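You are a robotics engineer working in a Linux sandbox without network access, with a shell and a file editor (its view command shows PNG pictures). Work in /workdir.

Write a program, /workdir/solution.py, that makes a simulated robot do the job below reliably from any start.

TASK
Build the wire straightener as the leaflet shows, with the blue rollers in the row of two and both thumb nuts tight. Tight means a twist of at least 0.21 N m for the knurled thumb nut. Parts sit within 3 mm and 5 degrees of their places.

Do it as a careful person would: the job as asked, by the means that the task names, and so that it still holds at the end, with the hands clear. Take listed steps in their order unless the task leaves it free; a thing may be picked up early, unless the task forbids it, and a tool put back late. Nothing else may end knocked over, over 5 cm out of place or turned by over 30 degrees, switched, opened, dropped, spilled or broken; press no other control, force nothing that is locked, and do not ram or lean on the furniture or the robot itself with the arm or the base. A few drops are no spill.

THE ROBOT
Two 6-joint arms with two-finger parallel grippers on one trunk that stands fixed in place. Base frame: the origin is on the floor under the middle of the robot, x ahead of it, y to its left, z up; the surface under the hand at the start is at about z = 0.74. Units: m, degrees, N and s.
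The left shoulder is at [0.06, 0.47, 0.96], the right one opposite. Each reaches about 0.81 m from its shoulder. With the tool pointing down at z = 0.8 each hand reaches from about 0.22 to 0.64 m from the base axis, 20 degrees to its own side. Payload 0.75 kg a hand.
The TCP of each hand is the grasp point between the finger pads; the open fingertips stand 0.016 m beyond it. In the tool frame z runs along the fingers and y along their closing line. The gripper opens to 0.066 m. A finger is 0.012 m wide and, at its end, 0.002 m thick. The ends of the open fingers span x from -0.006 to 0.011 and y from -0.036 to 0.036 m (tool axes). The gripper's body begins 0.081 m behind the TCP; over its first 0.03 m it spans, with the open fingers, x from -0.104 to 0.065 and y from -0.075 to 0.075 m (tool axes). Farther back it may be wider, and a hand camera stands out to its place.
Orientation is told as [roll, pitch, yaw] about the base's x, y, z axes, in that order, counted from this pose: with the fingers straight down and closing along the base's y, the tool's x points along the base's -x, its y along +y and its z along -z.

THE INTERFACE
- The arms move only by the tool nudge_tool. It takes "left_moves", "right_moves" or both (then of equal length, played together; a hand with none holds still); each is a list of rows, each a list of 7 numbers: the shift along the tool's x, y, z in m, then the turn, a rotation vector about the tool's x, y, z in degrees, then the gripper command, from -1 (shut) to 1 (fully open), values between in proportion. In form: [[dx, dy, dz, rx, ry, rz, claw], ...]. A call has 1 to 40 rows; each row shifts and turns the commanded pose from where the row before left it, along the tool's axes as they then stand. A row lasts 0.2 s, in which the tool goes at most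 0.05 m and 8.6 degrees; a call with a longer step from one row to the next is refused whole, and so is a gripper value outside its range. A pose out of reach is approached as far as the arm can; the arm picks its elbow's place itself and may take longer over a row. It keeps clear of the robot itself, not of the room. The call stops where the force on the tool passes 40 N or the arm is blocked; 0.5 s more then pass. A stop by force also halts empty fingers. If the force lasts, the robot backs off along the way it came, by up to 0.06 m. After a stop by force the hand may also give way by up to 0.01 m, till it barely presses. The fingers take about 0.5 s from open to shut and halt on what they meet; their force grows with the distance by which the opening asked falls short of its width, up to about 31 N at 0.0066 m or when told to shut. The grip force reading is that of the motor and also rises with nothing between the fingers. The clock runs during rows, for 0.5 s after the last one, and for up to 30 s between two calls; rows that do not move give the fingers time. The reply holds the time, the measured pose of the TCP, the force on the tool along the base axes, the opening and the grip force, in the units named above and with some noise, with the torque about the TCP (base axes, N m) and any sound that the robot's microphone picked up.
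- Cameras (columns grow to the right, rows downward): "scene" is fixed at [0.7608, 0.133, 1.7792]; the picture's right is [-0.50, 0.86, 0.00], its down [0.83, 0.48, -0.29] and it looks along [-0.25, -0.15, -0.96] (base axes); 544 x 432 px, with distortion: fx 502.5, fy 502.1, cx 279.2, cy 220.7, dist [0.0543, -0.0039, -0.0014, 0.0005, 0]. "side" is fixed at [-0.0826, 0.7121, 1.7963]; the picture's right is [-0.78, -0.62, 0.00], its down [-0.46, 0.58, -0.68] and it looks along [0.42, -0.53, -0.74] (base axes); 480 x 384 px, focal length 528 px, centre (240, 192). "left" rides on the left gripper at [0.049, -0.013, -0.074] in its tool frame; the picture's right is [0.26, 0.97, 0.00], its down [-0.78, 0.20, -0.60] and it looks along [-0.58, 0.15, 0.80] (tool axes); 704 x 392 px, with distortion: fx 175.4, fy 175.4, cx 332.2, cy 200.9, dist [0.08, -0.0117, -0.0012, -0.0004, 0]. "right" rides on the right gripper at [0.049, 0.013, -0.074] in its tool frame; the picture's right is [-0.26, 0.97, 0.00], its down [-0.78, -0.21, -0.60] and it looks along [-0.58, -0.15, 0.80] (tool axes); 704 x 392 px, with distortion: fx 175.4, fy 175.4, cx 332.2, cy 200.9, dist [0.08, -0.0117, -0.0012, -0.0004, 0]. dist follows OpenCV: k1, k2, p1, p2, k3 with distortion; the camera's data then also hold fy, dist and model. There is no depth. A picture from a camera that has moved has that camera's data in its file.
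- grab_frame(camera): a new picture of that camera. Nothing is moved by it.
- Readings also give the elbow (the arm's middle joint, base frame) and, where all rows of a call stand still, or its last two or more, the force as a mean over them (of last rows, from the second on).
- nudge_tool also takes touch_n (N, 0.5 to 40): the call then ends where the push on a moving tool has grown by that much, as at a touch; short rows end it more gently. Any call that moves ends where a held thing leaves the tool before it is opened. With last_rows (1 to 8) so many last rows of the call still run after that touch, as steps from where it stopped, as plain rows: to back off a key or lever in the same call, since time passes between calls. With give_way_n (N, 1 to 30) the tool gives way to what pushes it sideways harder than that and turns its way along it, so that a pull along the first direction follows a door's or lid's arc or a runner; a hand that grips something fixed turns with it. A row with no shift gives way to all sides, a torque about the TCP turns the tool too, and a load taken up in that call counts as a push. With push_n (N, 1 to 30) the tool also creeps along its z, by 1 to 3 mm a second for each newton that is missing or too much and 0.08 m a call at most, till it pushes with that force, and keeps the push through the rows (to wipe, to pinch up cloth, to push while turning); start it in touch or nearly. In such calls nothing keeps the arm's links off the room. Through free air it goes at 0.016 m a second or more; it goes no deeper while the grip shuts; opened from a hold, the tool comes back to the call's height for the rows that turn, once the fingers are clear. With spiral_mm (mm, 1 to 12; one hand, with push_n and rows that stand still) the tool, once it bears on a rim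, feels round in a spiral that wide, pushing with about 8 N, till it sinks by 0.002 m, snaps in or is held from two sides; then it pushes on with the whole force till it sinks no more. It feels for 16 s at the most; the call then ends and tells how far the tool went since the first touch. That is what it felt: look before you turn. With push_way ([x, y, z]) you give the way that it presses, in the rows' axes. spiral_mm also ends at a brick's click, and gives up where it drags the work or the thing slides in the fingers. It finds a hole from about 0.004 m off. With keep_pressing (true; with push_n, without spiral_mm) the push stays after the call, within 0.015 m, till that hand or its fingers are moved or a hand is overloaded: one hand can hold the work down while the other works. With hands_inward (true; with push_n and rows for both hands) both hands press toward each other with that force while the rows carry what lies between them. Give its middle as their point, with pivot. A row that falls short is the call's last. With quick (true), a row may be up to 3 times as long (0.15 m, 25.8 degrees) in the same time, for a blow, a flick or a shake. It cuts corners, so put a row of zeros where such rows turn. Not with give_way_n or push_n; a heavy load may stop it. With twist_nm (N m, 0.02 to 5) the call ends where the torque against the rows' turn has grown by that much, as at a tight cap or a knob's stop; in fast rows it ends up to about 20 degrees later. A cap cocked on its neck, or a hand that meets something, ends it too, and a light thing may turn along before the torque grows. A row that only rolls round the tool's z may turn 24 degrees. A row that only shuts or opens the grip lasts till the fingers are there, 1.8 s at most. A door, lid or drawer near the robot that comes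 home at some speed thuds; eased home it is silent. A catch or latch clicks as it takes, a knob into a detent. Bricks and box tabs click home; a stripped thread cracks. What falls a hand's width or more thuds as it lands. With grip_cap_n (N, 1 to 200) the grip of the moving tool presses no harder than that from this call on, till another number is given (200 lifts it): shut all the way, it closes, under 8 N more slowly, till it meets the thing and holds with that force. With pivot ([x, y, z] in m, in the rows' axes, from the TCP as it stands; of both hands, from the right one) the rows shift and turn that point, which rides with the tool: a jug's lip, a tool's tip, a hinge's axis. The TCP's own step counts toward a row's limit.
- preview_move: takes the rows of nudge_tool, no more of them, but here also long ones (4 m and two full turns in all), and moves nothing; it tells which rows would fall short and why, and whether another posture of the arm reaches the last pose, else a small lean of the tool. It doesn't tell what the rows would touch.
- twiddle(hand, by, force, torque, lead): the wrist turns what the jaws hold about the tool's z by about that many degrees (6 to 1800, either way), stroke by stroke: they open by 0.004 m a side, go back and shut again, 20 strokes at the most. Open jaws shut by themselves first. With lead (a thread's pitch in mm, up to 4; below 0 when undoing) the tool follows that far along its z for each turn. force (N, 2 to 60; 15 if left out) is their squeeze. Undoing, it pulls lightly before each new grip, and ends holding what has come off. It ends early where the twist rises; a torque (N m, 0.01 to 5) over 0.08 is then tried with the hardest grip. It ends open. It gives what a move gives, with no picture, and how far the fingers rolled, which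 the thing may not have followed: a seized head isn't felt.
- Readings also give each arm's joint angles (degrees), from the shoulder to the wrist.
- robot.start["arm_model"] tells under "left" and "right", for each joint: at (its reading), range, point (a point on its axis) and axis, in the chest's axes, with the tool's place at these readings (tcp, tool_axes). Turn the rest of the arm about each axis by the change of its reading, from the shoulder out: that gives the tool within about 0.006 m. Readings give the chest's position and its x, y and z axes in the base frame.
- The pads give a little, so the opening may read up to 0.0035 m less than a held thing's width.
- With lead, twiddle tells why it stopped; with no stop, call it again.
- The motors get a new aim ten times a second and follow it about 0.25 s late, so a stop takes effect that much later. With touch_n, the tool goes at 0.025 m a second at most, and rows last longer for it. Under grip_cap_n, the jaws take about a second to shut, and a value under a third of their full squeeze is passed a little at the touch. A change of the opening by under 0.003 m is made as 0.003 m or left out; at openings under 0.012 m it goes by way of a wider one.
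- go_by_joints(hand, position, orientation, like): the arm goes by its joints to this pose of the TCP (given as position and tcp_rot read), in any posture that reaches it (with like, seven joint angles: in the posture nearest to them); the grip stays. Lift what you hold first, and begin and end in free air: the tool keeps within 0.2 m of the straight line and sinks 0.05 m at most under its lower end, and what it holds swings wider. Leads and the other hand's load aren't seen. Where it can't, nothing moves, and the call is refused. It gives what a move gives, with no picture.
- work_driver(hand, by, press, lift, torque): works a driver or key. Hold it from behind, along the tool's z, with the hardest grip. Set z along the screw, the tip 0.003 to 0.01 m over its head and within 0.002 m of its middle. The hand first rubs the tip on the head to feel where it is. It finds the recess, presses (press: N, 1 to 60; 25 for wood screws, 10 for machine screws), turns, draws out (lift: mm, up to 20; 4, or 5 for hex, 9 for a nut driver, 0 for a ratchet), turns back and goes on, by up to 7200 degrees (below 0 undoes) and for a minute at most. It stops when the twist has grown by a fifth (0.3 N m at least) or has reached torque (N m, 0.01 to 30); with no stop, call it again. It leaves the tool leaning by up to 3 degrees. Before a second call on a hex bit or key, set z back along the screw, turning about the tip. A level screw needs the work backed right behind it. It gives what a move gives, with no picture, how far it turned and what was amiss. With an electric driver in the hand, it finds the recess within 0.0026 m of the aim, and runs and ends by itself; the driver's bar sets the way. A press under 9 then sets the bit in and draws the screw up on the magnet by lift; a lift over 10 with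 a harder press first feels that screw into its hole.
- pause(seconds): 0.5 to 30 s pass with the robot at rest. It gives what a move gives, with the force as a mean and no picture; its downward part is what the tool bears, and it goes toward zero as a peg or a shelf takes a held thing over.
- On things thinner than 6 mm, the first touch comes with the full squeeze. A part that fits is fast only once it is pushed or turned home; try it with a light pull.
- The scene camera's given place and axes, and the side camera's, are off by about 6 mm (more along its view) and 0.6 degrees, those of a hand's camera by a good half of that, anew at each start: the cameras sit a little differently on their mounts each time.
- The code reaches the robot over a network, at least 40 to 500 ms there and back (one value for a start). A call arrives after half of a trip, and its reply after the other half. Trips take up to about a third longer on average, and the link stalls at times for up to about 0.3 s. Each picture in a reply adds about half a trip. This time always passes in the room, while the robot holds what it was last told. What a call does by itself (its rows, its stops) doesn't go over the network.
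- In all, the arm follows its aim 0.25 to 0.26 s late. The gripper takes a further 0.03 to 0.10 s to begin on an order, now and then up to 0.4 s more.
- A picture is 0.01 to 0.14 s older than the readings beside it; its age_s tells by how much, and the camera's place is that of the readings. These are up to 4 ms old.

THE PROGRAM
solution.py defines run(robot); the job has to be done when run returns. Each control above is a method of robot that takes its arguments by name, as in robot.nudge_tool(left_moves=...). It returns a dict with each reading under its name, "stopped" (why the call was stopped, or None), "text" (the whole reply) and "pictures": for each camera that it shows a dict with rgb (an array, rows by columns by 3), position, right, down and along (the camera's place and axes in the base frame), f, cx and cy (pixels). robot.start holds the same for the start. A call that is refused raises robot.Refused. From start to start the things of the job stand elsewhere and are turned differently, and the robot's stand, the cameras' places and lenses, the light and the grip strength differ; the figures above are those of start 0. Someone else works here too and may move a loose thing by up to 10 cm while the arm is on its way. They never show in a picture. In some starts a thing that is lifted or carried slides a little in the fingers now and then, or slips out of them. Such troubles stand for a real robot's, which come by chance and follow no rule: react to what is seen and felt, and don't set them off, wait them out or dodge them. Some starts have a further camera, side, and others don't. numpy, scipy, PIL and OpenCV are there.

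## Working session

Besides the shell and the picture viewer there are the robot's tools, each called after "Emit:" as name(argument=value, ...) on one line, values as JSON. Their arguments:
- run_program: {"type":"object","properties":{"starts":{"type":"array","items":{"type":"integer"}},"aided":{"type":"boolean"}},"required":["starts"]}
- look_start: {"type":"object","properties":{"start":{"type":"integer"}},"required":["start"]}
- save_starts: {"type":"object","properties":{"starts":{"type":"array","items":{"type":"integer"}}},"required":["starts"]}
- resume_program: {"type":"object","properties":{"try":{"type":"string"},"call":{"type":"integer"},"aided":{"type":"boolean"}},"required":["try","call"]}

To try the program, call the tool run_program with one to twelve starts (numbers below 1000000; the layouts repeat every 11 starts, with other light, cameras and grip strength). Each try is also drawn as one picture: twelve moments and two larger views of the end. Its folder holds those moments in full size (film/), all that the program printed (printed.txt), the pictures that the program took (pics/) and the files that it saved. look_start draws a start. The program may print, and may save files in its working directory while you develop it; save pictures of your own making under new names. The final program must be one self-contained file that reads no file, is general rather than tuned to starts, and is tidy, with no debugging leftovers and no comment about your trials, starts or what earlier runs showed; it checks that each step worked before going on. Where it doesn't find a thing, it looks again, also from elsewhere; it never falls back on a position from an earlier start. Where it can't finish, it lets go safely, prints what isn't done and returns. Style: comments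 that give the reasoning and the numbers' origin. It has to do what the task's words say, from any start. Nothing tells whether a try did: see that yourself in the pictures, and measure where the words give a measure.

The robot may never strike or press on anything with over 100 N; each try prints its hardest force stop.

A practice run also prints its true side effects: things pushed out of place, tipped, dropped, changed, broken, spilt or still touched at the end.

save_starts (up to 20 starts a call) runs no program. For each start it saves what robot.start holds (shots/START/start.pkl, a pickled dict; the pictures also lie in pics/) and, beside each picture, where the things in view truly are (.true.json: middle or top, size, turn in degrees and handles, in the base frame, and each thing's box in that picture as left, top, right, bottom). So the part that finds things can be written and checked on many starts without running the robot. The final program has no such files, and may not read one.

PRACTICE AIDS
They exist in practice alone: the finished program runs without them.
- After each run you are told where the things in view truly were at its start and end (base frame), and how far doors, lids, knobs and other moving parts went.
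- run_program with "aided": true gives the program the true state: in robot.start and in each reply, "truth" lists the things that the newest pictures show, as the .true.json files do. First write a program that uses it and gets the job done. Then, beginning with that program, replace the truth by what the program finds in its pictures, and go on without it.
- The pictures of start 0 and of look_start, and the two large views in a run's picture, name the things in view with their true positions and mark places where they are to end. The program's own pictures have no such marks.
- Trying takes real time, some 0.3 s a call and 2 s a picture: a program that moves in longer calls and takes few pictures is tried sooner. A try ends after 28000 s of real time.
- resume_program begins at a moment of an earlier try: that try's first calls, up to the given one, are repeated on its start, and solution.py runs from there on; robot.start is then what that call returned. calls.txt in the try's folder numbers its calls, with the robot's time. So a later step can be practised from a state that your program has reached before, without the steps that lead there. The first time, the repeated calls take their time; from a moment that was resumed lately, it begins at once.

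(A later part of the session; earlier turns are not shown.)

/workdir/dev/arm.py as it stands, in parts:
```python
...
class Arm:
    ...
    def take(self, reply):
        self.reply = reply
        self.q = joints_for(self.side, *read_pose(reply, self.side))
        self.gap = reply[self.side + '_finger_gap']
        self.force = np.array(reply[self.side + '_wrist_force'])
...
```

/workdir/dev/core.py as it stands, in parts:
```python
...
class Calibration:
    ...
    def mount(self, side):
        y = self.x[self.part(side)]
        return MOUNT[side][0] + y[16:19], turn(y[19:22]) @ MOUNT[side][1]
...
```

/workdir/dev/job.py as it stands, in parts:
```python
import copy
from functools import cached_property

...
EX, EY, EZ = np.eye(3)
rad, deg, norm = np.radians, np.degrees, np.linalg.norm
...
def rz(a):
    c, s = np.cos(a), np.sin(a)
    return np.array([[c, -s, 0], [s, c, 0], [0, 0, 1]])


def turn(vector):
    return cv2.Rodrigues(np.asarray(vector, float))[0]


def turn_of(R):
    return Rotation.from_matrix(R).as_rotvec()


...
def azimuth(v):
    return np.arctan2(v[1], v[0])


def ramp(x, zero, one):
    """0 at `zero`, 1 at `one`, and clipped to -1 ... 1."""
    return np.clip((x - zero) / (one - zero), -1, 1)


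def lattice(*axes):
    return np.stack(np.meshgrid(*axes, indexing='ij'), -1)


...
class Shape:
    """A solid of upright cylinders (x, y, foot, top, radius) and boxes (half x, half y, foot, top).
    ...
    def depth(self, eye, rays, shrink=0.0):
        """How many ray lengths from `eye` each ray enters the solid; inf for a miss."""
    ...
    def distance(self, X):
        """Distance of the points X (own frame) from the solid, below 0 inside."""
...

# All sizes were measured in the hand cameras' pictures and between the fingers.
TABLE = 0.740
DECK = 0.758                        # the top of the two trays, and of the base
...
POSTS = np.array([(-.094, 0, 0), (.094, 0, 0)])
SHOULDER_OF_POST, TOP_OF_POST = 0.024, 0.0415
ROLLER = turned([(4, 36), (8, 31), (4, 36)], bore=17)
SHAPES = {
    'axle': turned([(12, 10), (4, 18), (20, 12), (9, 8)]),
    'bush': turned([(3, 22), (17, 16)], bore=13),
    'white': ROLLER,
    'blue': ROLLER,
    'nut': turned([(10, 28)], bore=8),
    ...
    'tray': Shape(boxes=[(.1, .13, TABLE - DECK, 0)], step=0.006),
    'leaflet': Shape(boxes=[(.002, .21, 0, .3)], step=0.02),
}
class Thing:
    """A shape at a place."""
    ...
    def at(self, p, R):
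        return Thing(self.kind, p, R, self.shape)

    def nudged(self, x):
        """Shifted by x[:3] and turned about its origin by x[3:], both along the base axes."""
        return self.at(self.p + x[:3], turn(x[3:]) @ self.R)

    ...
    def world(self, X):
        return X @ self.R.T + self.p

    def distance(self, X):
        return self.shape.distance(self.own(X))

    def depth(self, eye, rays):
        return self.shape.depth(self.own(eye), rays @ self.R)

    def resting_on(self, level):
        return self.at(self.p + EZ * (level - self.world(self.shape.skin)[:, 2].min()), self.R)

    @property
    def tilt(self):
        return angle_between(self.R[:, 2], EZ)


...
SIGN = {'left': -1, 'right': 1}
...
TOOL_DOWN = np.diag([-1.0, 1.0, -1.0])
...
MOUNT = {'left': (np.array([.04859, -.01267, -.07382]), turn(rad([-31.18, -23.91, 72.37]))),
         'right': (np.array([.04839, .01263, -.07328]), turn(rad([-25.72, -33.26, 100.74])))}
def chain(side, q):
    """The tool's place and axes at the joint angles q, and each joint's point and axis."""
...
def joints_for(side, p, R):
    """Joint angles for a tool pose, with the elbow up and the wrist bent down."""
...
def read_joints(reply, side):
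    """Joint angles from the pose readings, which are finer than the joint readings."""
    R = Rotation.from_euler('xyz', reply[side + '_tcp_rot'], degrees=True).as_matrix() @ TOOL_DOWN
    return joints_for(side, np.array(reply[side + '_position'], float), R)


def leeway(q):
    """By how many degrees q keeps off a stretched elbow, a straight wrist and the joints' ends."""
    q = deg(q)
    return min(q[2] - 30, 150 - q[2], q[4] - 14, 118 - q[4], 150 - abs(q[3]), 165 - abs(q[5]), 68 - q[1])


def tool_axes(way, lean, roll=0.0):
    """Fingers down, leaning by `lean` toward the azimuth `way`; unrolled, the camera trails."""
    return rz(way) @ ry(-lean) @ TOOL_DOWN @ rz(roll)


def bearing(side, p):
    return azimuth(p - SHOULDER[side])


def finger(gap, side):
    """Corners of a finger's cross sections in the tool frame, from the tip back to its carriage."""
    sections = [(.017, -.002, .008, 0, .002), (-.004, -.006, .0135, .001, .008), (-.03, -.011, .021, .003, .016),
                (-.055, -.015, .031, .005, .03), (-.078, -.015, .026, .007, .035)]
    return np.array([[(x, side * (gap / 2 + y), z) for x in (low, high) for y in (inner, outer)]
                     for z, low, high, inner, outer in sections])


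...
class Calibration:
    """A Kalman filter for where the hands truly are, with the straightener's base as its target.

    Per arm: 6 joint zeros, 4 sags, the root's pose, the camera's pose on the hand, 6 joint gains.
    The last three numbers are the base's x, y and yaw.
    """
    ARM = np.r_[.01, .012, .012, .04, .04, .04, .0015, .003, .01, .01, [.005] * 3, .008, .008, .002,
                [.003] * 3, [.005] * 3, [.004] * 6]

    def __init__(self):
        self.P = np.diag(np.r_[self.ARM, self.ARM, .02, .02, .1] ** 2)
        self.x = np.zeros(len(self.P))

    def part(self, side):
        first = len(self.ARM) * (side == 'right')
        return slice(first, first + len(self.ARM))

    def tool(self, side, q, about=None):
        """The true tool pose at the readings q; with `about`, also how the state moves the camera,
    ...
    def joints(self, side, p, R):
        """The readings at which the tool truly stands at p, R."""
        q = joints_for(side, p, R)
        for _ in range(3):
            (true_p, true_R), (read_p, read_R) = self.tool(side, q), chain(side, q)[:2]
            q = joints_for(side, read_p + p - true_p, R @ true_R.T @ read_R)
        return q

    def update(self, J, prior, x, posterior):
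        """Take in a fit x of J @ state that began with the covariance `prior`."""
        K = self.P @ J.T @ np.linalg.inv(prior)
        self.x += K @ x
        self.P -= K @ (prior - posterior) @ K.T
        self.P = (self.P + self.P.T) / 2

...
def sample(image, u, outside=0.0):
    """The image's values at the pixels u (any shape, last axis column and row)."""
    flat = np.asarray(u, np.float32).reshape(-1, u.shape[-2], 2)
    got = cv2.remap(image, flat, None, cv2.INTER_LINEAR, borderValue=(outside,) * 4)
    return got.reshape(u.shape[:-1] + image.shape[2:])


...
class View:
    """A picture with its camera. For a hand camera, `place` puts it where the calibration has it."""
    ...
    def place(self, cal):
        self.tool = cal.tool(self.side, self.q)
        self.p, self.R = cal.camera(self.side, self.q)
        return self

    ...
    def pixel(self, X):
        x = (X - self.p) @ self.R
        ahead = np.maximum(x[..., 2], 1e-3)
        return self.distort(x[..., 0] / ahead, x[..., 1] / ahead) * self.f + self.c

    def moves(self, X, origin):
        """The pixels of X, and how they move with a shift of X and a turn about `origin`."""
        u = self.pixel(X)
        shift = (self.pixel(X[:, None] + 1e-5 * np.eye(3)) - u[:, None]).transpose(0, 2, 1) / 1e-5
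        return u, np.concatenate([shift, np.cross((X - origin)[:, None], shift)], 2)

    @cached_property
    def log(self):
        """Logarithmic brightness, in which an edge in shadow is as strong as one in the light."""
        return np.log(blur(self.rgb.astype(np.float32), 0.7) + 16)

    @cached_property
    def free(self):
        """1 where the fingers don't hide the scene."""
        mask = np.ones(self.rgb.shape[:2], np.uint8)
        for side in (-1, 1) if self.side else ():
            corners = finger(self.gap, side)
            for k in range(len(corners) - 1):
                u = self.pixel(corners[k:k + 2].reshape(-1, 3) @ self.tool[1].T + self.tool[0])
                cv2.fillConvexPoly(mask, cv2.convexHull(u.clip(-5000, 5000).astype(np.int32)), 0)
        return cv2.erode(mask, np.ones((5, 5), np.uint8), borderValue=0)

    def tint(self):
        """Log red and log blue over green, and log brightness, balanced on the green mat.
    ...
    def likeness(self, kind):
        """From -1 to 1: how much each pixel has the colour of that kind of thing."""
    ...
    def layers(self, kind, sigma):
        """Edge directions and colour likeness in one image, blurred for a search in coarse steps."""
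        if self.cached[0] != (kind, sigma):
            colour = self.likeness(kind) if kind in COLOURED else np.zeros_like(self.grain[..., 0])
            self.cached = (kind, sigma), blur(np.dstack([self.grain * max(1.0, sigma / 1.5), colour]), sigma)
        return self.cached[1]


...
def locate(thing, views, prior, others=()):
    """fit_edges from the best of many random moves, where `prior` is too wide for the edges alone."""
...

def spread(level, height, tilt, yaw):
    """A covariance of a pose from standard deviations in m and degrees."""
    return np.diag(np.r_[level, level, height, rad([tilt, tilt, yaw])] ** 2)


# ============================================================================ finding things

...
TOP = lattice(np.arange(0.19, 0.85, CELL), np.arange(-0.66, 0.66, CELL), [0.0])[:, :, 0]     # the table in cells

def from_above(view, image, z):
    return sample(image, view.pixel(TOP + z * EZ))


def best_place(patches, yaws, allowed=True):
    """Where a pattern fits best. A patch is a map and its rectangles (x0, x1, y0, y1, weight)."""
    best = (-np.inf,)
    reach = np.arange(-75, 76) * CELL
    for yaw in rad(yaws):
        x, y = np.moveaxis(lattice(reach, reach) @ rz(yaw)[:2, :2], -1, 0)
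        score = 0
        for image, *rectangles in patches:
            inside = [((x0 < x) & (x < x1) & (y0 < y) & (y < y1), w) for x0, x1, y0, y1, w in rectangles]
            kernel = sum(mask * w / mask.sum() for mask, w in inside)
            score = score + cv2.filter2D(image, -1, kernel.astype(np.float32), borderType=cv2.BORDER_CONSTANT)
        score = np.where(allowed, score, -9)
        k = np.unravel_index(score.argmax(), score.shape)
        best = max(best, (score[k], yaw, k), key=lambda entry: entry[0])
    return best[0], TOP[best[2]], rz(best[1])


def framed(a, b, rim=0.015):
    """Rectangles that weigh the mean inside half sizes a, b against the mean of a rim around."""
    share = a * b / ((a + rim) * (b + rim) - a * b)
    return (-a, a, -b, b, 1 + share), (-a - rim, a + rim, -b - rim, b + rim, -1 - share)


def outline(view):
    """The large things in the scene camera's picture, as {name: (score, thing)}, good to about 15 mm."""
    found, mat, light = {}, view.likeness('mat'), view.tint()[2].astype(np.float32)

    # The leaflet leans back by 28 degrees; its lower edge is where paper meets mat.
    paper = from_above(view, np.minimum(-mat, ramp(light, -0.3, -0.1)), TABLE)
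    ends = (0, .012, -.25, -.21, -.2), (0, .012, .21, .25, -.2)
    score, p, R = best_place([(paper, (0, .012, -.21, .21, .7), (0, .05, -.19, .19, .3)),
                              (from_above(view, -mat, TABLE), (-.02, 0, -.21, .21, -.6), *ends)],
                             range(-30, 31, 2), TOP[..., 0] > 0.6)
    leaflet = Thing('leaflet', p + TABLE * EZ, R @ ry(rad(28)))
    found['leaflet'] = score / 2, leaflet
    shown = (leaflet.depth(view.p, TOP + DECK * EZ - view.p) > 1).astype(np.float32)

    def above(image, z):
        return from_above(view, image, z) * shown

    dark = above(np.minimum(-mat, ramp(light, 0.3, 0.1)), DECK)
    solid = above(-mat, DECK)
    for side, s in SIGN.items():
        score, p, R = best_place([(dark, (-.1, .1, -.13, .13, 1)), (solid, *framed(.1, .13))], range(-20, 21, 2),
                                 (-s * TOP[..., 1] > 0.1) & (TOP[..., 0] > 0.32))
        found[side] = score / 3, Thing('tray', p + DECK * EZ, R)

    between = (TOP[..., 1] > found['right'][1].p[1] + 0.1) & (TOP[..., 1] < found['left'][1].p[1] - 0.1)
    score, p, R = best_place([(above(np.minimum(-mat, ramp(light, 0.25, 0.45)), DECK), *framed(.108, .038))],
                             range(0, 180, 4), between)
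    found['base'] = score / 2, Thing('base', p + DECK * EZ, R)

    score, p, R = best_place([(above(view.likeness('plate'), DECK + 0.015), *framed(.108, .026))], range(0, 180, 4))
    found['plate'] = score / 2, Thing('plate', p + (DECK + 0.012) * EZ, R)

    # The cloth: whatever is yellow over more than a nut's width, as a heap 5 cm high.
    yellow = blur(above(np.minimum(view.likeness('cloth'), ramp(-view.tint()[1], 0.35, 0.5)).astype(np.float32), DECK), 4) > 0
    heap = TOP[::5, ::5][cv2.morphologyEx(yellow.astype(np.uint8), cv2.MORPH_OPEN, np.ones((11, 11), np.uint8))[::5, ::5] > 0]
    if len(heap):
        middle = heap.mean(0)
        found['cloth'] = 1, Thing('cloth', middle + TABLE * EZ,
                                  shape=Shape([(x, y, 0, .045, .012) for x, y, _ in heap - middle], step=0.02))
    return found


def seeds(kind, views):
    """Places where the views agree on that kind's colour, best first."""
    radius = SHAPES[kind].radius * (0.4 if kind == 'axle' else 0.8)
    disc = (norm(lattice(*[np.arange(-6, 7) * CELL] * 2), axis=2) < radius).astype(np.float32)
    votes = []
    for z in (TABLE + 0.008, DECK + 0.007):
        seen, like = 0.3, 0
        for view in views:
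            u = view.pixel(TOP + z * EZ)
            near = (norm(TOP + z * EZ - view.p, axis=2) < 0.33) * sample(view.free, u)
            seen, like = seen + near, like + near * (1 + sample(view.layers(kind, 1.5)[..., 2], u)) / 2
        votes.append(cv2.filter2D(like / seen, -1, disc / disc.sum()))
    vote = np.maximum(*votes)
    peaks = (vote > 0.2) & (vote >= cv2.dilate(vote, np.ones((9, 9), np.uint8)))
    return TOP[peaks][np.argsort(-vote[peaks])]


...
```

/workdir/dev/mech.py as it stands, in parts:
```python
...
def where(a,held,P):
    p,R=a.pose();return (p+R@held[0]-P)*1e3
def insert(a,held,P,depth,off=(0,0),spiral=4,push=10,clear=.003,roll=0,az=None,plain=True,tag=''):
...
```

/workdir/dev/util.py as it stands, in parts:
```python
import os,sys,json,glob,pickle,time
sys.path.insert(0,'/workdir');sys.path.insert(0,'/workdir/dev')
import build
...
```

View /workdir/v/m.png

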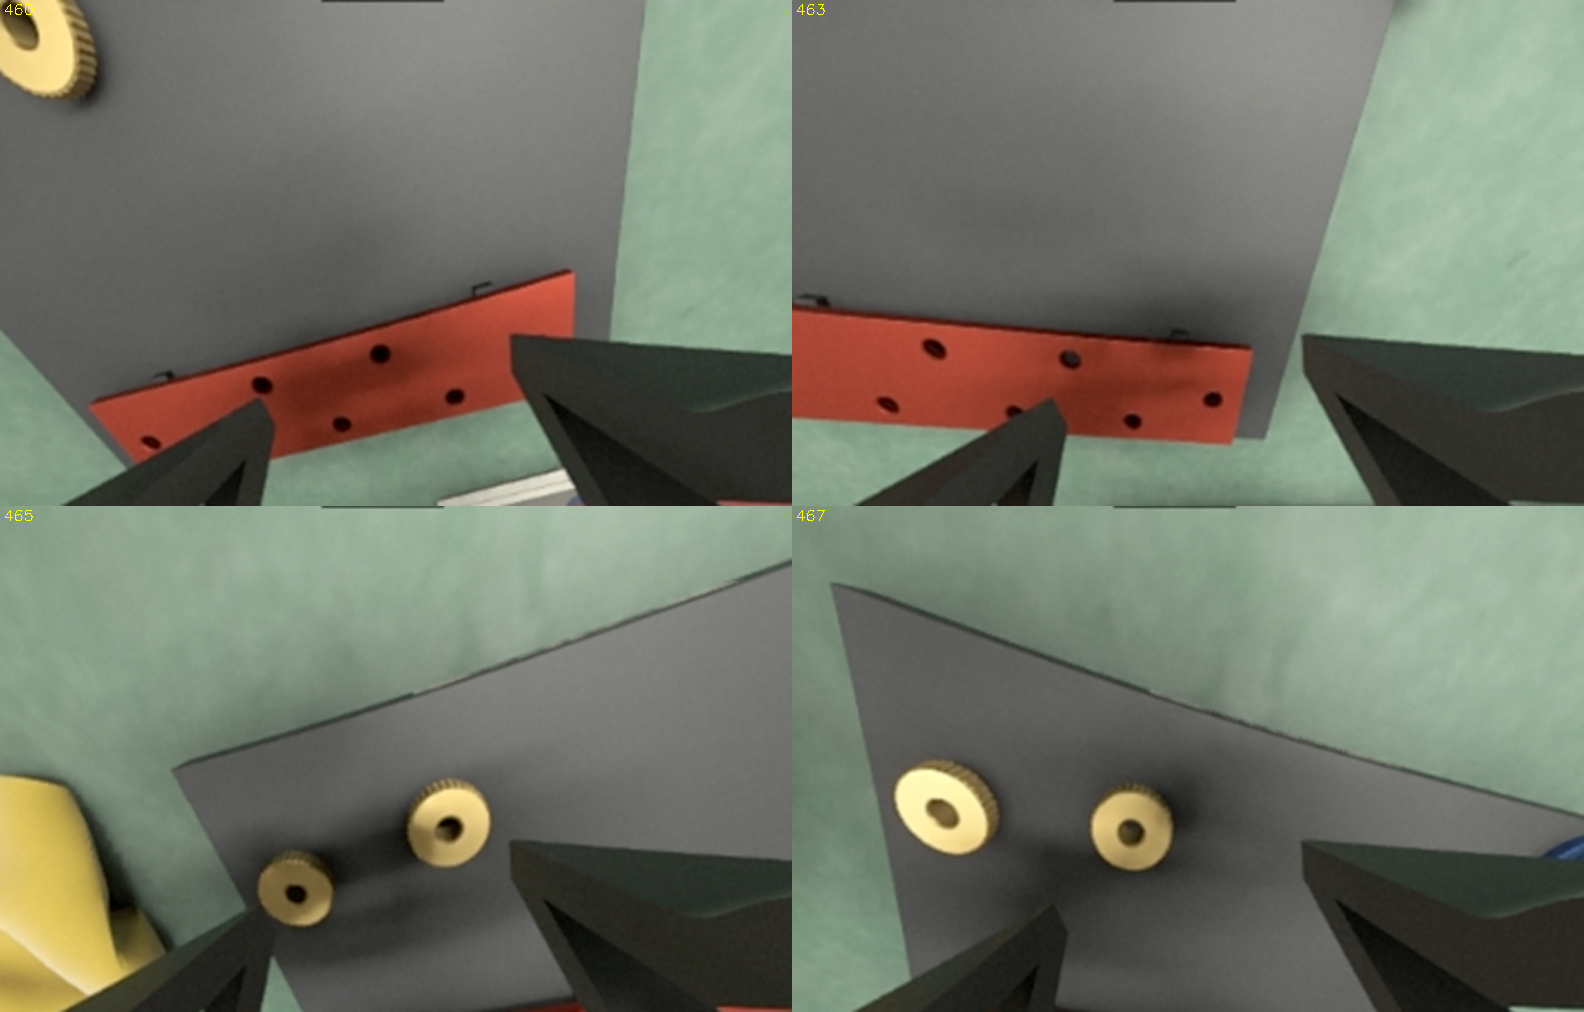

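```bash
cd /workdir/dev; python3 - <<'E'
s=open('src/c_kinematics.py').read()
s=s.replace('''    """A Kalman filter for where the hands truly are, with the straightener's base as its target.

    Per arm: 6 joint zeros, 4 sags, the root's pose, the camera's pose on the hand, 6 joint gains.
    The last three numbers are the base's x, y and yaw.
    """''','''    """A Kalman filter for where the hands truly are, with the base and the two trays as landmarks.

    Per arm: 6 joint zeros, 4 sags, the root's pose, the camera's pose on the hand, 6 joint gains.
    Per landmark: x, y and yaw.
    """
    MARKS = {'base': slice(56, 59), 'left': slice(59, 62), 'right': slice(62, 65)}''')
s=s.replace("np.r_[self.ARM, self.ARM, .02, .02, .1]","np.r_[self.ARM, self.ARM, np.ones(9)]")
a=s.index("    @property\n    def base(self)")
s=s[:a]+'''    def mark(self, name):
        x, y, yaw = self.x[self.MARKS[name]]
        return Thing('base' if name == 'base' else 'tray', [x, y, DECK], rz(yaw))

    def set_mark(self, name, thing, shift, twist):
        k = self.MARKS[name]
        self.x[k] = *thing.p[:2], azimuth(thing.R[:, 0])
        self.P[k], self.P[:, k] = 0, 0
        self.P[k, k] = np.diag([shift, shift, rad(twist)]) ** 2

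    def sighting(self, view, name):
        """How the state moves a landmark against the camera, and the covariance of that."""
        J = -self.tool(view.side, view.q, about=self.mark(name).p)
        J[[0, 1, 5], self.MARKS[name]] = np.eye(3)
        # Play in the gears leaves about 0.5 mm and 0.12 degrees in each picture that no state explains.
        return J, J @ self.P @ J.T + spread(0.0005, 0.0005, 0.12, 0.12)


'''
open('src/c_kinematics.py','w').write(s)

s=open('src/d_vision.py').read()
a=s.index("def spread(");b=s.index("# ============================================================================ finding things")
sp=s[a:b];s=s[:a]+s[b:]
g=open('src/a_geometry.py').read()
open('src/a_geometry.py','w').write(g.rstrip('\n')+'\n\n\n'+sp)
a=s.index("    between = (TOP");b=s.index("    # The cloth")
s=s[:a]+s[b:]
s=s.replace('''def outline(view):
    """The large things in the scene camera's picture, as {name: (score, thing)}, good to about 15 mm."""''','''def mosaic(views, image_of, z, hiding=()):
    """The mean of the views' images on the level z, from above; 0 where none shows it."""
    total, weights = 0, 1e-3
    for view in views:
        rays = TOP + z * EZ - view.p
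        u = view.pixel(view.p + rays)
        weight = sample(view.free, u) * (norm(rays, axis=2) < 0.33 if view.side else 1.0)
        for thing in hiding:
            weight = weight * (thing.depth(view.p, rays) > 1)
        total, weights = total + weight * sample(np.float32(image_of(view)), u), weights + weight
    return np.float32(total / weights)


def find_base(views, trays, hiding):
    """The base is neither mat nor tray, and mostly the brightest thing on the table."""
    bare = np.min([tray.distance(TOP + DECK * EZ) for tray in trays], 0) > 0.003
    solid = mosaic(views, lambda view: np.minimum(-view.likeness('mat'), ramp(view.tint()[2], -0.6, 0.4)), DECK, hiding)
    bright = mosaic(views, lambda view: ramp(view.tint()[2], 0.2, 0.4), DECK, hiding)
    image = np.where(bare, np.minimum(solid, (solid + bright) / 2), -1)
    score, p, R = best_place([(image, *framed(.108, .038))], range(0, 180, 4), (abs(TOP[..., 1]) < 0.27) & (TOP[..., 0] < 0.7))
    return score / 2, Thing('base', p + DECK * EZ, R)


def find_plate(views, hiding):
    red = mosaic(views, lambda view: view.likeness('plate'), PLATE_ON_BATTENS, hiding)
    score, p, R = best_place([(red, *framed(.108, .026))], range(0, 180, 4), TOP[..., 0] < 0.7)
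    return score / 2, Thing('plate', p + PLATE_ON_BATTENS * EZ, R)


def outline(view):
    """Leaflet, trays and cloth in a fixed camera's picture, as {name: (score, thing)}, good to about 15 mm."""''')
s=s.replace('''    shown = (leaflet.depth(view.p, TOP + DECK * EZ - view.p) > 1).astype(np.float32)

    def above(image, z):
        return from_above(view, image, z) * shown

    dark = above(np.minimum(-mat, ramp(light, 0.3, 0.1)), DECK)
    solid = above(-mat, DECK)
''','''
    def above(image):
        return mosaic([view], lambda _: image, DECK, [leaflet])

    dark, solid = above(np.minimum(-mat, ramp(light, 0.3, 0.1))), above(-mat)
''')
s=s.replace("ramp(-view.tint()[1], 0.35, 0.5)).astype(np.float32), DECK), 4)","ramp(-view.tint()[1], 0.35, 0.5))), 4)")
s=s.replace("paper = from_above(view, np.minimum(-mat, ramp(light, -0.3, -0.1)), TABLE)","paper = mosaic([view], lambda _: np.minimum(-mat, ramp(light, -0.3, -0.1)), TABLE)")
s=s.replace("(from_above(view, -mat, TABLE), (-.02","(mosaic([view], lambda _: -mat, TABLE), (-.02")
a=s.index("def from_above(");b=s.index("def best_place(");s=s[:a]+s[b:]
a=s.index("    votes = []\n");b=s.index("    peaks = (vote")
s=s[:a]+'''    vote = np.max([cv2.filter2D(mosaic(views, lambda view: 0.5 + view.layers(kind, 1.5)[..., 2] / 2, z), -1, disc / disc.sum())
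                   for z in (TABLE + 0.008, DECK + 0.007)], 0)
'''+s[b:]
open('src/d_vision.py','w').write(s)
s=open('src/b_shapes.py').read()
s=s.replace("SHOULDER_OF_POST, TOP","PLATE_ON_BATTENS = 0.768\nSHOULDER_OF_POST, TOP",1)
s=s.replace("""    def resting_on(""","""    def inside(self, p, R):
        \"\"\"The same thing, told in the frame p, R.\"\"\"
        return self.at((self.p - p) @ R, R.T @ self.R)

    def carried(self, p, R):
        \"\"\"The reverse of `inside`.\"\"\"
        return self.at(p + R @ self.p, R @ self.R)

    @property
    def foot(self):
        return self.world(self.shape.skin)[:, 2].min()

    def resting_on(""").replace("level - self.world(self.shape.skin)[:, 2].min()","level - self.foot")
s=s.replace("    'leaflet': Shape(","    'platform': Shape(boxes=[(.2, .7, -.2, 0)], step=0.1),\n    'leaflet': Shape(")
open('src/b_shapes.py','w').write(s)
E
cat > src/e_arm.py <<'E'
# ============================================================================ moving an arm

# Each joint sticks until its aim is this far ahead; the shoulder also rests a little low.
STICKING = rad([.22, .62, .38, .05, .05, .1])
DROOP = rad([0, .15, 0, 0, 0, 0])


class Arm:
    """One arm, moved along paths of joint angles so that its posture is always the planned one."""

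    def __init__(self, robot, side, cal):
        self.robot, self.side, self.cal = robot, side, cal
        self.take(robot.start)
        self.aim = self.q.copy()        # where the rows so far have left the commanded pose
        self.claw = 1.0
        self.held = None                # the part in the fingers, told in the tool frame

    def take(self, reply):
        self.q, self.gap = read_joints(reply, self.side), reply[self.side + '_finger_gap']
        self.stopped, self.text = reply.get('stopped'), reply.get('text', '')

    @property
    def pose(self):
        return self.cal.tool(self.side, self.q)

    @property
    def load(self):
        return self.held.carried(*self.pose)

    def send(self, rows, **options):
        for k in range(0, len(rows), 40):
            self.take(self.robot.nudge_tool(**{self.side + '_moves': rows[k:k + 40]}, **options))
            if self.stopped or 'out of reach' in self.text or 'push_n' in options:
                self.aim = self.q.copy()
                return False
        return True

    def play(self, path, touching=False):
        """Lead each joint along the path by its sticking, and take that lead back at the end."""
        aims = []
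        for k, q in enumerate(path):
            ahead = path[min(k + 2, len(path) - 1)] - (path[k - 2] if k > 1 else self.q)
            aims.append(q - DROOP + STICKING * np.clip(ahead / rad(0.1), -1, 1))
        rows, (p0, R0) = [], chain(self.side, self.aim)[:2]
        for self.aim in aims + [aims[-1], path[-1] - DROOP]:
            p, R = chain(self.side, self.aim)[:2]
            shift, twist = R0.T @ (p - p0), turn_of(R0.T @ R)
            count = int(max(norm(shift) / 0.049, norm(twist) / rad(8.5))) + 1
            rows += [np.r_[shift @ turn(twist * k / count) / count, deg(twist) / count, self.claw].tolist()
                     for k in range(count)]
            p0, R0 = p, R
        if self.send(rows) and not touching:
            self.aim = self.aim + 0.3 * (self.q - path[-1])      # learn the lasting part of the error

    def path_to(self, p, R, step):
        p0, R0 = self.pose
        twist = turn_of(R @ R0.T)
        count = int(max(norm(p - p0) / step, norm(twist) / rad(6))) + 1
        return [self.cal.joints(self.side, p0 + (p - p0) * t, turn(twist * t) @ R0) for t in eased(count)]

    def line(self, p, R, step=0.02, touching=False):
        self.play(self.path_to(p, R, step), touching)

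    def settle(self, p, R, within, tries=3):
        """Friction scatters each move by about 0.6 mm: repeat it until the pads are near enough."""
        for _ in range(tries):
            now_p, now_R = self.pose
            if norm((now_p + now_R @ PAD - p - R @ PAD) * [1, 1, 0.6]) < within:
                break
            self.line(p, R, 0.004)

    def grip(self, gap):
        self.claw = float(np.clip(gap / 0.033 - 1, -1, 1))
        self.send([[0] * 6 + [self.claw]])

    def look(self):
        picture = self.robot.grab_frame(camera=self.side)['pictures'][self.side]
        return View(picture, self.side, self.gap).place(self.cal)


def eased(count):
    """Fractions of a way in about `count` rows, the last of them short."""
    return np.r_[np.arange(1, count) / count, 1 - 0.3 / count, 1] if count > 2 else np.arange(1, count + 1) / count


E
cat > src/f_room.py <<'E'
# ============================================================================ room for the hand

PAD = np.array([0.003, 0, 0.012])       # the middle of the pads' ends, in the tool frame
PLATFORM = Thing('platform', [-0.015, 0, 0.833])
NEAREST_X = 0.235                       # nearer than this the robot keeps a low hand off its platform


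def body_points():
    """The underside and flanks of the gripper's rail, camera and camera mount."""
    blocks = [(-.03, .03, .08, -.081), (.03, .065, .03, -.081), (-.104, -.03, .028, -.081),
              (-.03, .035, .085, -.11), (-.115, .065, .03, -.125), (-.05, .05, .045, -.19)]
    return np.concatenate([lattice(np.linspace(x0, x1, 2 + int((x1 - x0) / 0.014)),
                                   np.linspace(-y, y, 2 + int(y / 0.007)), [z]).reshape(-1, 3) for x0, x1, y, z in blocks])


BODY = body_points()


@lru_cache(None)
def hand_points(gap_mm):
    """Points on the hand, and the margin that each is to keep: none at the tips, 6 mm at the body."""
    points = [BODY]
    for side in (-1, 1):
        corners = finger(gap_mm / 1000, side)
        for a, b, count in zip(corners, corners[1:], (6, 5, 4, 3)):
            rings = a + (b - a) * np.arange(count)[:, None, None] / count
            points += [(rings[:, :2] * (1 - t) + rings[:, 2:] * t).reshape(-1, 3) for t in np.linspace(0, 1, 4)]
    points = np.concatenate(points)
    return points, np.clip((0.01 - points[:, 2]) * 0.066, 0, 0.006)


def clearances(poses, gap, things, held=None):
    """The hand's least distance from the table and from each thing, over all the tool poses."""
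    points, margins = hand_points(round(gap * 1000))
    if held:
        skin = held.world(held.shape.skin[::3])
        points, margins = np.r_[points, skin], np.r_[margins, np.zeros(len(skin))]
    X = np.concatenate([points @ R.T + p for p, R in poses])
    margins = np.tile(margins, len(poses))
    least = [(X[:, 2] - margins).min() - TABLE]
    for thing in things:
        low, high = thing.bounds
        near = ((X > low - 0.02) & (X < high + 0.02)).all(1)
        least.append((thing.distance(X[near]) - margins[near]).min(initial=0.02) if near.any() else 0.02)
    return np.array(least)


def reach_cost(side, p, R, rise=0.06):
    """The cost of the arm's posture at that pose and `rise` above it; inf where it can't be had."""
    if p[0] < NEAREST_X or R[2, 2] > -0.4:
        return np.inf
    q = joints_for(side, p, R)
    room = min(leeway(q), leeway(joints_for(side, p + rise * EZ, R)))
    return np.inf if room < 2 else max(0, 1 - room / 22) ** 2 + 0.1 * q[3] ** 2 + 0.05 * q[5] ** 2


def stance(side, hold, part, gap, things, spins, carrying=False):
    """The best tool pose from which `hold` has the part where it is, coming straight down.

    Gives (cost, p, R). `spins` are the turns about the part's axis that make no difference.
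    """
    options, support = [], part.foot
    for spin in spins:
        R = part.R @ rz(spin) @ hold.R.T
        p = part.p - R @ hold.p
        if R[2, 2] < -0.4:
            # Take a low part a little higher rather than put the fingertips into what it lies on.
            tips = np.concatenate([finger(gap, s)[0] for s in (-1, 1)]) @ R[2] + p[2]
            lift = 0 if carrying else max(0, support + 0.0008 - tips.min())
            cost = reach_cost(side, p, R) + (lift / 0.004) ** 2 + 6 * R[2, 1] ** 2
            if lift < 0.0035 and cost < np.inf:
                options.append((cost, p + lift * EZ, R))
    best = np.inf, None, None
    for cost, p, R in sorted(options, key=lambda option: option[0]):
        if cost > best[0]:
            break
        room = clearances([(p + z * EZ, R) for z in (0, 0.012, 0.03)], gap, things)
        cost += 2 * (np.maximum(1 - room / 0.007, 0) ** 2).sum() if room.min() > 0 else np.inf
        if cost < best[0]:
            best = cost, p, R
    return best


E
python3 - <<'E'
s=open('/workdir/dev/src/a_geometry.py').read().replace("import cached_property","import cached_property, lru_cache").replace("import copy\n","")
open('/workdir/dev/src/a_geometry.py','w').write(s)
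s=open('/workdir/dev/src/b_shapes.py').read()
s=s.replace("""    @property
    def foot(self):
        return self.world(self.shape.skin)[:, 2].min()
""","""    @cached_property
    def bounds(self):
        skin = self.world(self.shape.skin)
        return skin.min(0), skin.max(0)

    @property
    def foot(self):
        return self.bounds[0][2]
""")
open('/workdir/dev/src/b_shapes.py','w').write(s)
E
cat > src/g_job.py <<'E'
# ============================================================================ the job

COUNT = {'blue': 2, 'white': 3, 'nut': 2, 'bush': 5, 'axle': 5}     # the easiest to tell apart come first
CRUISE = 0.815                          # the lowest point of hand and load in travel: over the posts and nuts


class Trouble(Exception):
    """A step can't be done."""


class Workplace:
    """The two arms and what is known of the table."""

    def __init__(self, robot):
        self.robot, self.cal = robot, Calibration()
        self.arms = {side: Arm(robot, side, self.cal) for side in SIGN}
        self.fixtures = [PLATFORM]      # things to keep off
        self.loose = []                 # parts on the table and trays
        self.fitted = []                # parts on the base, told in its frame

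    @property
    def base(self):
        return self.cal.mark('base')

    @property
    def trays(self):
        return [self.cal.mark(side) for side in SIGN]

    @property
    def built(self):
        base = self.base
        return [part.carried(base.p, base.R) for part in self.fitted]

    def things(self, but=None):
        return [thing for thing in self.fixtures + self.trays + [self.base] + self.built + self.loose if thing is not but]

    def hiding(self, p, but=None):
        """The things near p that may hide something there."""
        return [thing for thing in self.things(but) if thing.kind != 'platform' and thing.distance(p) < 0.06]

    # ------------------------------------------------------------------------ travel

    def cruising(self, arm, q):
        """The joint angles q, raised if need be to the cruising height."""
        p, R = self.cal.tool(arm.side, q)
        low = TABLE + clearances([(p, R)], arm.gap, [], arm.held)[0]
        return q if low >= CRUISE else self.cal.joints(arm.side, p + (CRUISE - low) * EZ, R)

    def travel(self, arm, p, R):
        """Straight up, across by the joints, and straight down to the pose."""
        for other in self.arms.values():
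            if other is not arm:
                self.park(other)
        self.go(arm, self.cal.joints(arm.side, p, R))

    def park(self, arm):
        q = joints_for(arm.side, np.array([0.28, -0.47 * SIGN[arm.side], 0.99]), tool_axes(0, 0))
        if abs(arm.q - q).max() > 0.2:
            self.go(arm, q)

    def go(self, arm, goal):
        def leg(a, b, step):
            poses = [chain(arm.side, a + (b - a) * t)[:2] for t in np.linspace(0, 1, 7)]
            rows = max(max(norm(p1 - p0) / step, norm(turn_of(R0.T @ R1)) / rad(7.5))
                       for (p0, R0), (p1, R1) in zip(poses, poses[1:]))
            return [a + (b - a) * t for t in eased(int(6 * rows) + 1)] if rows > 0.01 else []

        def vertical(a, b):
            (p0, R), (p1, _) = self.cal.tool(arm.side, a), self.cal.tool(arm.side, b)
            count = int(norm(p1 - p0) / 0.02 + 0.9)
            return [self.cal.joints(arm.side, p0 + (p1 - p0) * t, R) for t in eased(count)]

        start, end = self.cruising(arm, arm.q), self.cruising(arm, goal)
        middle, routes = (start + end) / 2, []
        # The way across bulges outward; where that meets something, draw the arm in and up on the way.
        for drawn_in in rad([0, 8, 16, 28]):
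            bend = drawn_in * np.array([0, -1, 0.6, 0, 0.4, 0])
            across = leg(start, middle + bend, 0.042) + leg(middle + bend, end, 0.042) if drawn_in else leg(start, end, 0.042)
            across = [self.cruising(arm, q) for q in across]
            poses = [self.cal.tool(arm.side, q) for q in across[1:-2]]
            room = clearances(poses, arm.gap, self.fixtures, arm.held).min() if poses else 1
            routes.append((room, across))
            if room > 0.012:
                break
        across = max(routes, key=lambda route: route[0])[1]
        arm.play(vertical(arm.q, start) + across + vertical(end, goal) or [goal])
        if abs(arm.q - goal).max() > rad(4):
            arm.line(*self.cal.tool(arm.side, goal))

    # ------------------------------------------------------------------------ looking

    def viewpoint(self, side, target, distance, way=0, lean=0, roll=0):
        """A free tool pose whose camera has the target ahead along the fingers, nearest to the angles asked."""
        options = []
        for more_lean, more_way in lattice([0, 8, 16, 24, 32, 40, -10], [0, -20, 20, -45, 45]).reshape(-1, 2):
            R = tool_axes(bearing(side, target) + rad(way + more_way), rad(lean + more_lean), rad(roll))
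            p = target - R @ (MOUNT[side][0] + distance * EZ)
            options.append((reach_cost(side, p, R, 0) + (more_lean / 25) ** 2 + (more_way / 50) ** 2, p, R))
        for cost, p, R in sorted(options, key=lambda option: option[0]):
            if cost < np.inf and clearances([(p, R)], 0.066, self.things(), self.arms[side].held).min() > 0.015:
                return p, R
        return None

    def look_at(self, arm, target, distance, *angles):
        for farther in (0, 0.03, 0.07):
            pose = self.viewpoint(arm.side, target, distance + farther, *angles)
            if pose:
                self.travel(arm, *pose)
                return arm.look()
        return None

    def sight(self, view, name):
        """Fit a landmark in the view and learn from it. Gives it as this view has it, or None."""
        mark, (J, prior) = self.cal.mark(name), self.cal.sighting(view.place(self.cal), name)
        arm = self.arms[view.side]
        others = self.loose + self.built + ([arm.held.carried(*view.tool)] if arm.held else [])
        others = [thing for thing in others if mark.distance(thing.p) < 0.08]
        x, posterior, met, shown = locate(mark, [view], prior, others)
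        self.note('sight', name, met, shown, x @ np.linalg.solve(prior, x), x[:3] * 1e3)
        if met < 25 or met < 0.35 * shown or x @ np.linalg.solve(prior, x) > 40:
            return None
        seen = mark.nudged(x).inside(view.p, view.R)
        self.cal.update(J, prior, x, posterior)
        view.place(self.cal)
        return seen.carried(view.p, view.R)

    def note(self, *words):
        pass

    def overview(self):
        """Find the large things with a fixed camera, with the arms out of its way."""
        for arm in self.arms.values():
            self.park(arm)
        view = View(self.robot.grab_frame(camera='scene')['pictures']['scene'])
        found = outline(view)
        self.fixtures = [PLATFORM] + [found[name][1] for name in ('leaflet', 'cloth') if name in found]
        for side in SIGN:
            self.cal.set_mark(side, found[side][1], 0.012, 2)
        found['base'] = find_base([view], self.trays, self.fixtures[1:2])
        self.cal.set_mark('base', found['base'][1], 0.012, 2)
        found['plate'] = find_plate([view], self.fixtures[1:2])
        self.note('overview', {k: round(float(v[0]), 2) for k, v in found.items()})
        return found

    def calibrate(self, arm):
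        """Views of the base from well different angles tell the joints' errors apart."""
        views = []
        for angles in ((0, 15, 0), (25, 25, 60), (-30, 30, 50), (-25, 15, -55), (30, 35, -50)):
            view = self.look_at(arm, self.base.p, 0.2, *angles)
            if view and self.sight(view, 'base'):
                views.append(view)
        return views

    def sweep(self, arm):
        views, s = [], -SIGN[arm.side]
        for k, y in enumerate((0.03, 0.17, 0.31, 0.45)):
            for x in (0.36, 0.5, 0.64)[::1 if k % 2 else -1]:
                view = self.look_at(arm, np.array([x, s * y - 0.02, TABLE]), 0.21)
                if view:
                    views.append(view)
                    if self.cal.mark(arm.side).distance(np.array([x, s * y, DECK])) < 0.08:
                        self.sight(view, arm.side)
        return views
E
cat > devjob.py <<'E'
import sys,pickle,time
sys.path.insert(0,'/workdir/dev')
import job
from job import *
np.set_printoptions(suppress=True,linewidth=200,precision=1)
LOG=[]
class Counted:
    def __init__(s, robot, n=0): s.__dict__.update(robot=robot, n=n, start=robot.start, Refused=robot.Refused, last=robot.start, t=0)
    def __getattr__(s, name):
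        def call(**k):
            s.n += 1
            s.last = r = getattr(s.robot, name)(**k)
            s.t = r.get('time_s', s.t)
            if r.get('stopped') or 'out of reach' in r.get('text',''): print('   !!', s.n, r.get('stopped'), extra(r)[:200])
            return r
        return call
def extra(r): return ' | '.join(l for l in r['text'].split('\n') if not l.startswith(('left_', 'right_', 'chest', 'time_s')) and 'joints allow' not in l)
def fmt(w):
    if isinstance(w,(float,np.floating)): return '%.2f'%w if abs(w)<20 else '%.0f'%w
    return str(w)
def note(self,*w): print('%d t%.0f'%(self.robot.n,self.robot.t),*map(fmt,w))
Workplace.note=note
_look=Arm.look
def look(self):
    v=_look(self);v.n=self.robot.n;v.truth=self.robot.last.get('truth')
    LOG.append(dict(n=v.n,side=self.side,gap=self.gap,truth=v.truth,x=self.cal.x.copy(),held=self.held and (self.held.kind,self.held.p,self.held.R)));return v
Arm.look=look
def _red(self): return (_shape,(next((k for k,s in SHAPES.items() if s is self),None) or self.rounds,))
def _shape(k): return SHAPES[k] if isinstance(k,str) else Shape(k,step=.02)
Shape.__reduce__=_red
def save(name,w):
    r=w.robot;w.robot=None
    for a in w.arms.values(): a.robot=None
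    pickle.dump((r.n,w),open(name+'.pkl','wb'));w.robot=r
    for a in w.arms.values(): a.robot=r
    pickle.dump(LOG,open('log.pkl','wb'))
def load(path,robot=None):
    n,w=pickle.load(open(path,'rb'))
    if robot:
        w.robot=Counted(robot,n)
        for a in w.arms.values(): a.robot=w.robot
    return w
E
cat > ../solution.py <<'E'
import sys
sys.path.insert(0,'/workdir/dev')
from devjob import *
def run(robot):
    w=Workplace(Counted(robot))
    try:
        found=w.overview();w.plate=found['plate'][1];save('overview',w)
        for side in ('right','left'):
            a=w.arms[side];V=w.calibrate(a);w.sweep(a)
            if side=='right':
                t=w.cal.mark('right')
                for ang in ((0,45,0),(50,45,0)):
                    w.look_at(a,t.world(np.array([-.06,-.07,0])),.17,*ang)
                for ang in ((0,20,0),(30,35,40)):
                    w.look_at(a,w.plate.p,.18,*ang)
        save('end',w)
    finally: pickle.dump(LOG,open('log.pkl','wb'))
    print('\n'*30)
E
python3 - <<'E'
import sys;sys.path.insert(0,'/workdir/dev')
from util import *
from devjob import *
class Fake:
    Refused=Exception
    def __init__(s,n):
        s.start=pickle.load(open(f'/workdir/shots/{n}/start.pkl','rb'));s.pose={k:chain(k,read_joints(s.start,k))[:2] for k in SIGN};s.rows=0
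    def reply(s):
        r=dict(stopped=None,text='',time_s=s.rows*.2,pictures=s.start['pictures'])
        for k,(p,R) in s.pose.items(): r.update({k+'_position':p,k+'_tcp_rot':Rotation.from_matrix(R@TOOL_DOWN.T).as_euler('xyz',degrees=True),k+'_finger_gap':.066})
        return r
    def nudge_tool(s,**k):
        for side in SIGN:
            for row in k.get(side+'_moves',[]):
                p,R=s.pose[side];s.pose[side]=p+R@row[:3],R@turn(rad(row[3:6]));s.rows+=1
        s.rows+=4;return s.reply()
    def grab_frame(s,camera): return s.reply()
w=Workplace(Counted(Fake(0)));t=time.time();w.overview();print(time.time()-t)
w.sight=lambda *a:True
for a in w.arms.values():
    print(len(w.calibrate(a)),w.robot.t,len(w.sweep(a)),w.robot.t,time.time()-t)
E
```

```text
3 t7 overview {'leaflet': 0.77, 'left': 0.84, 'right': 0.86, 'cloth': 1.0, 'base': 0.82, 'plate': 0.85}
1.3455848693847656
5 24.400000000000002 12 51.2 1.488142967224121
5 72.2 12 99.80000000000001 1.631157398223877
```

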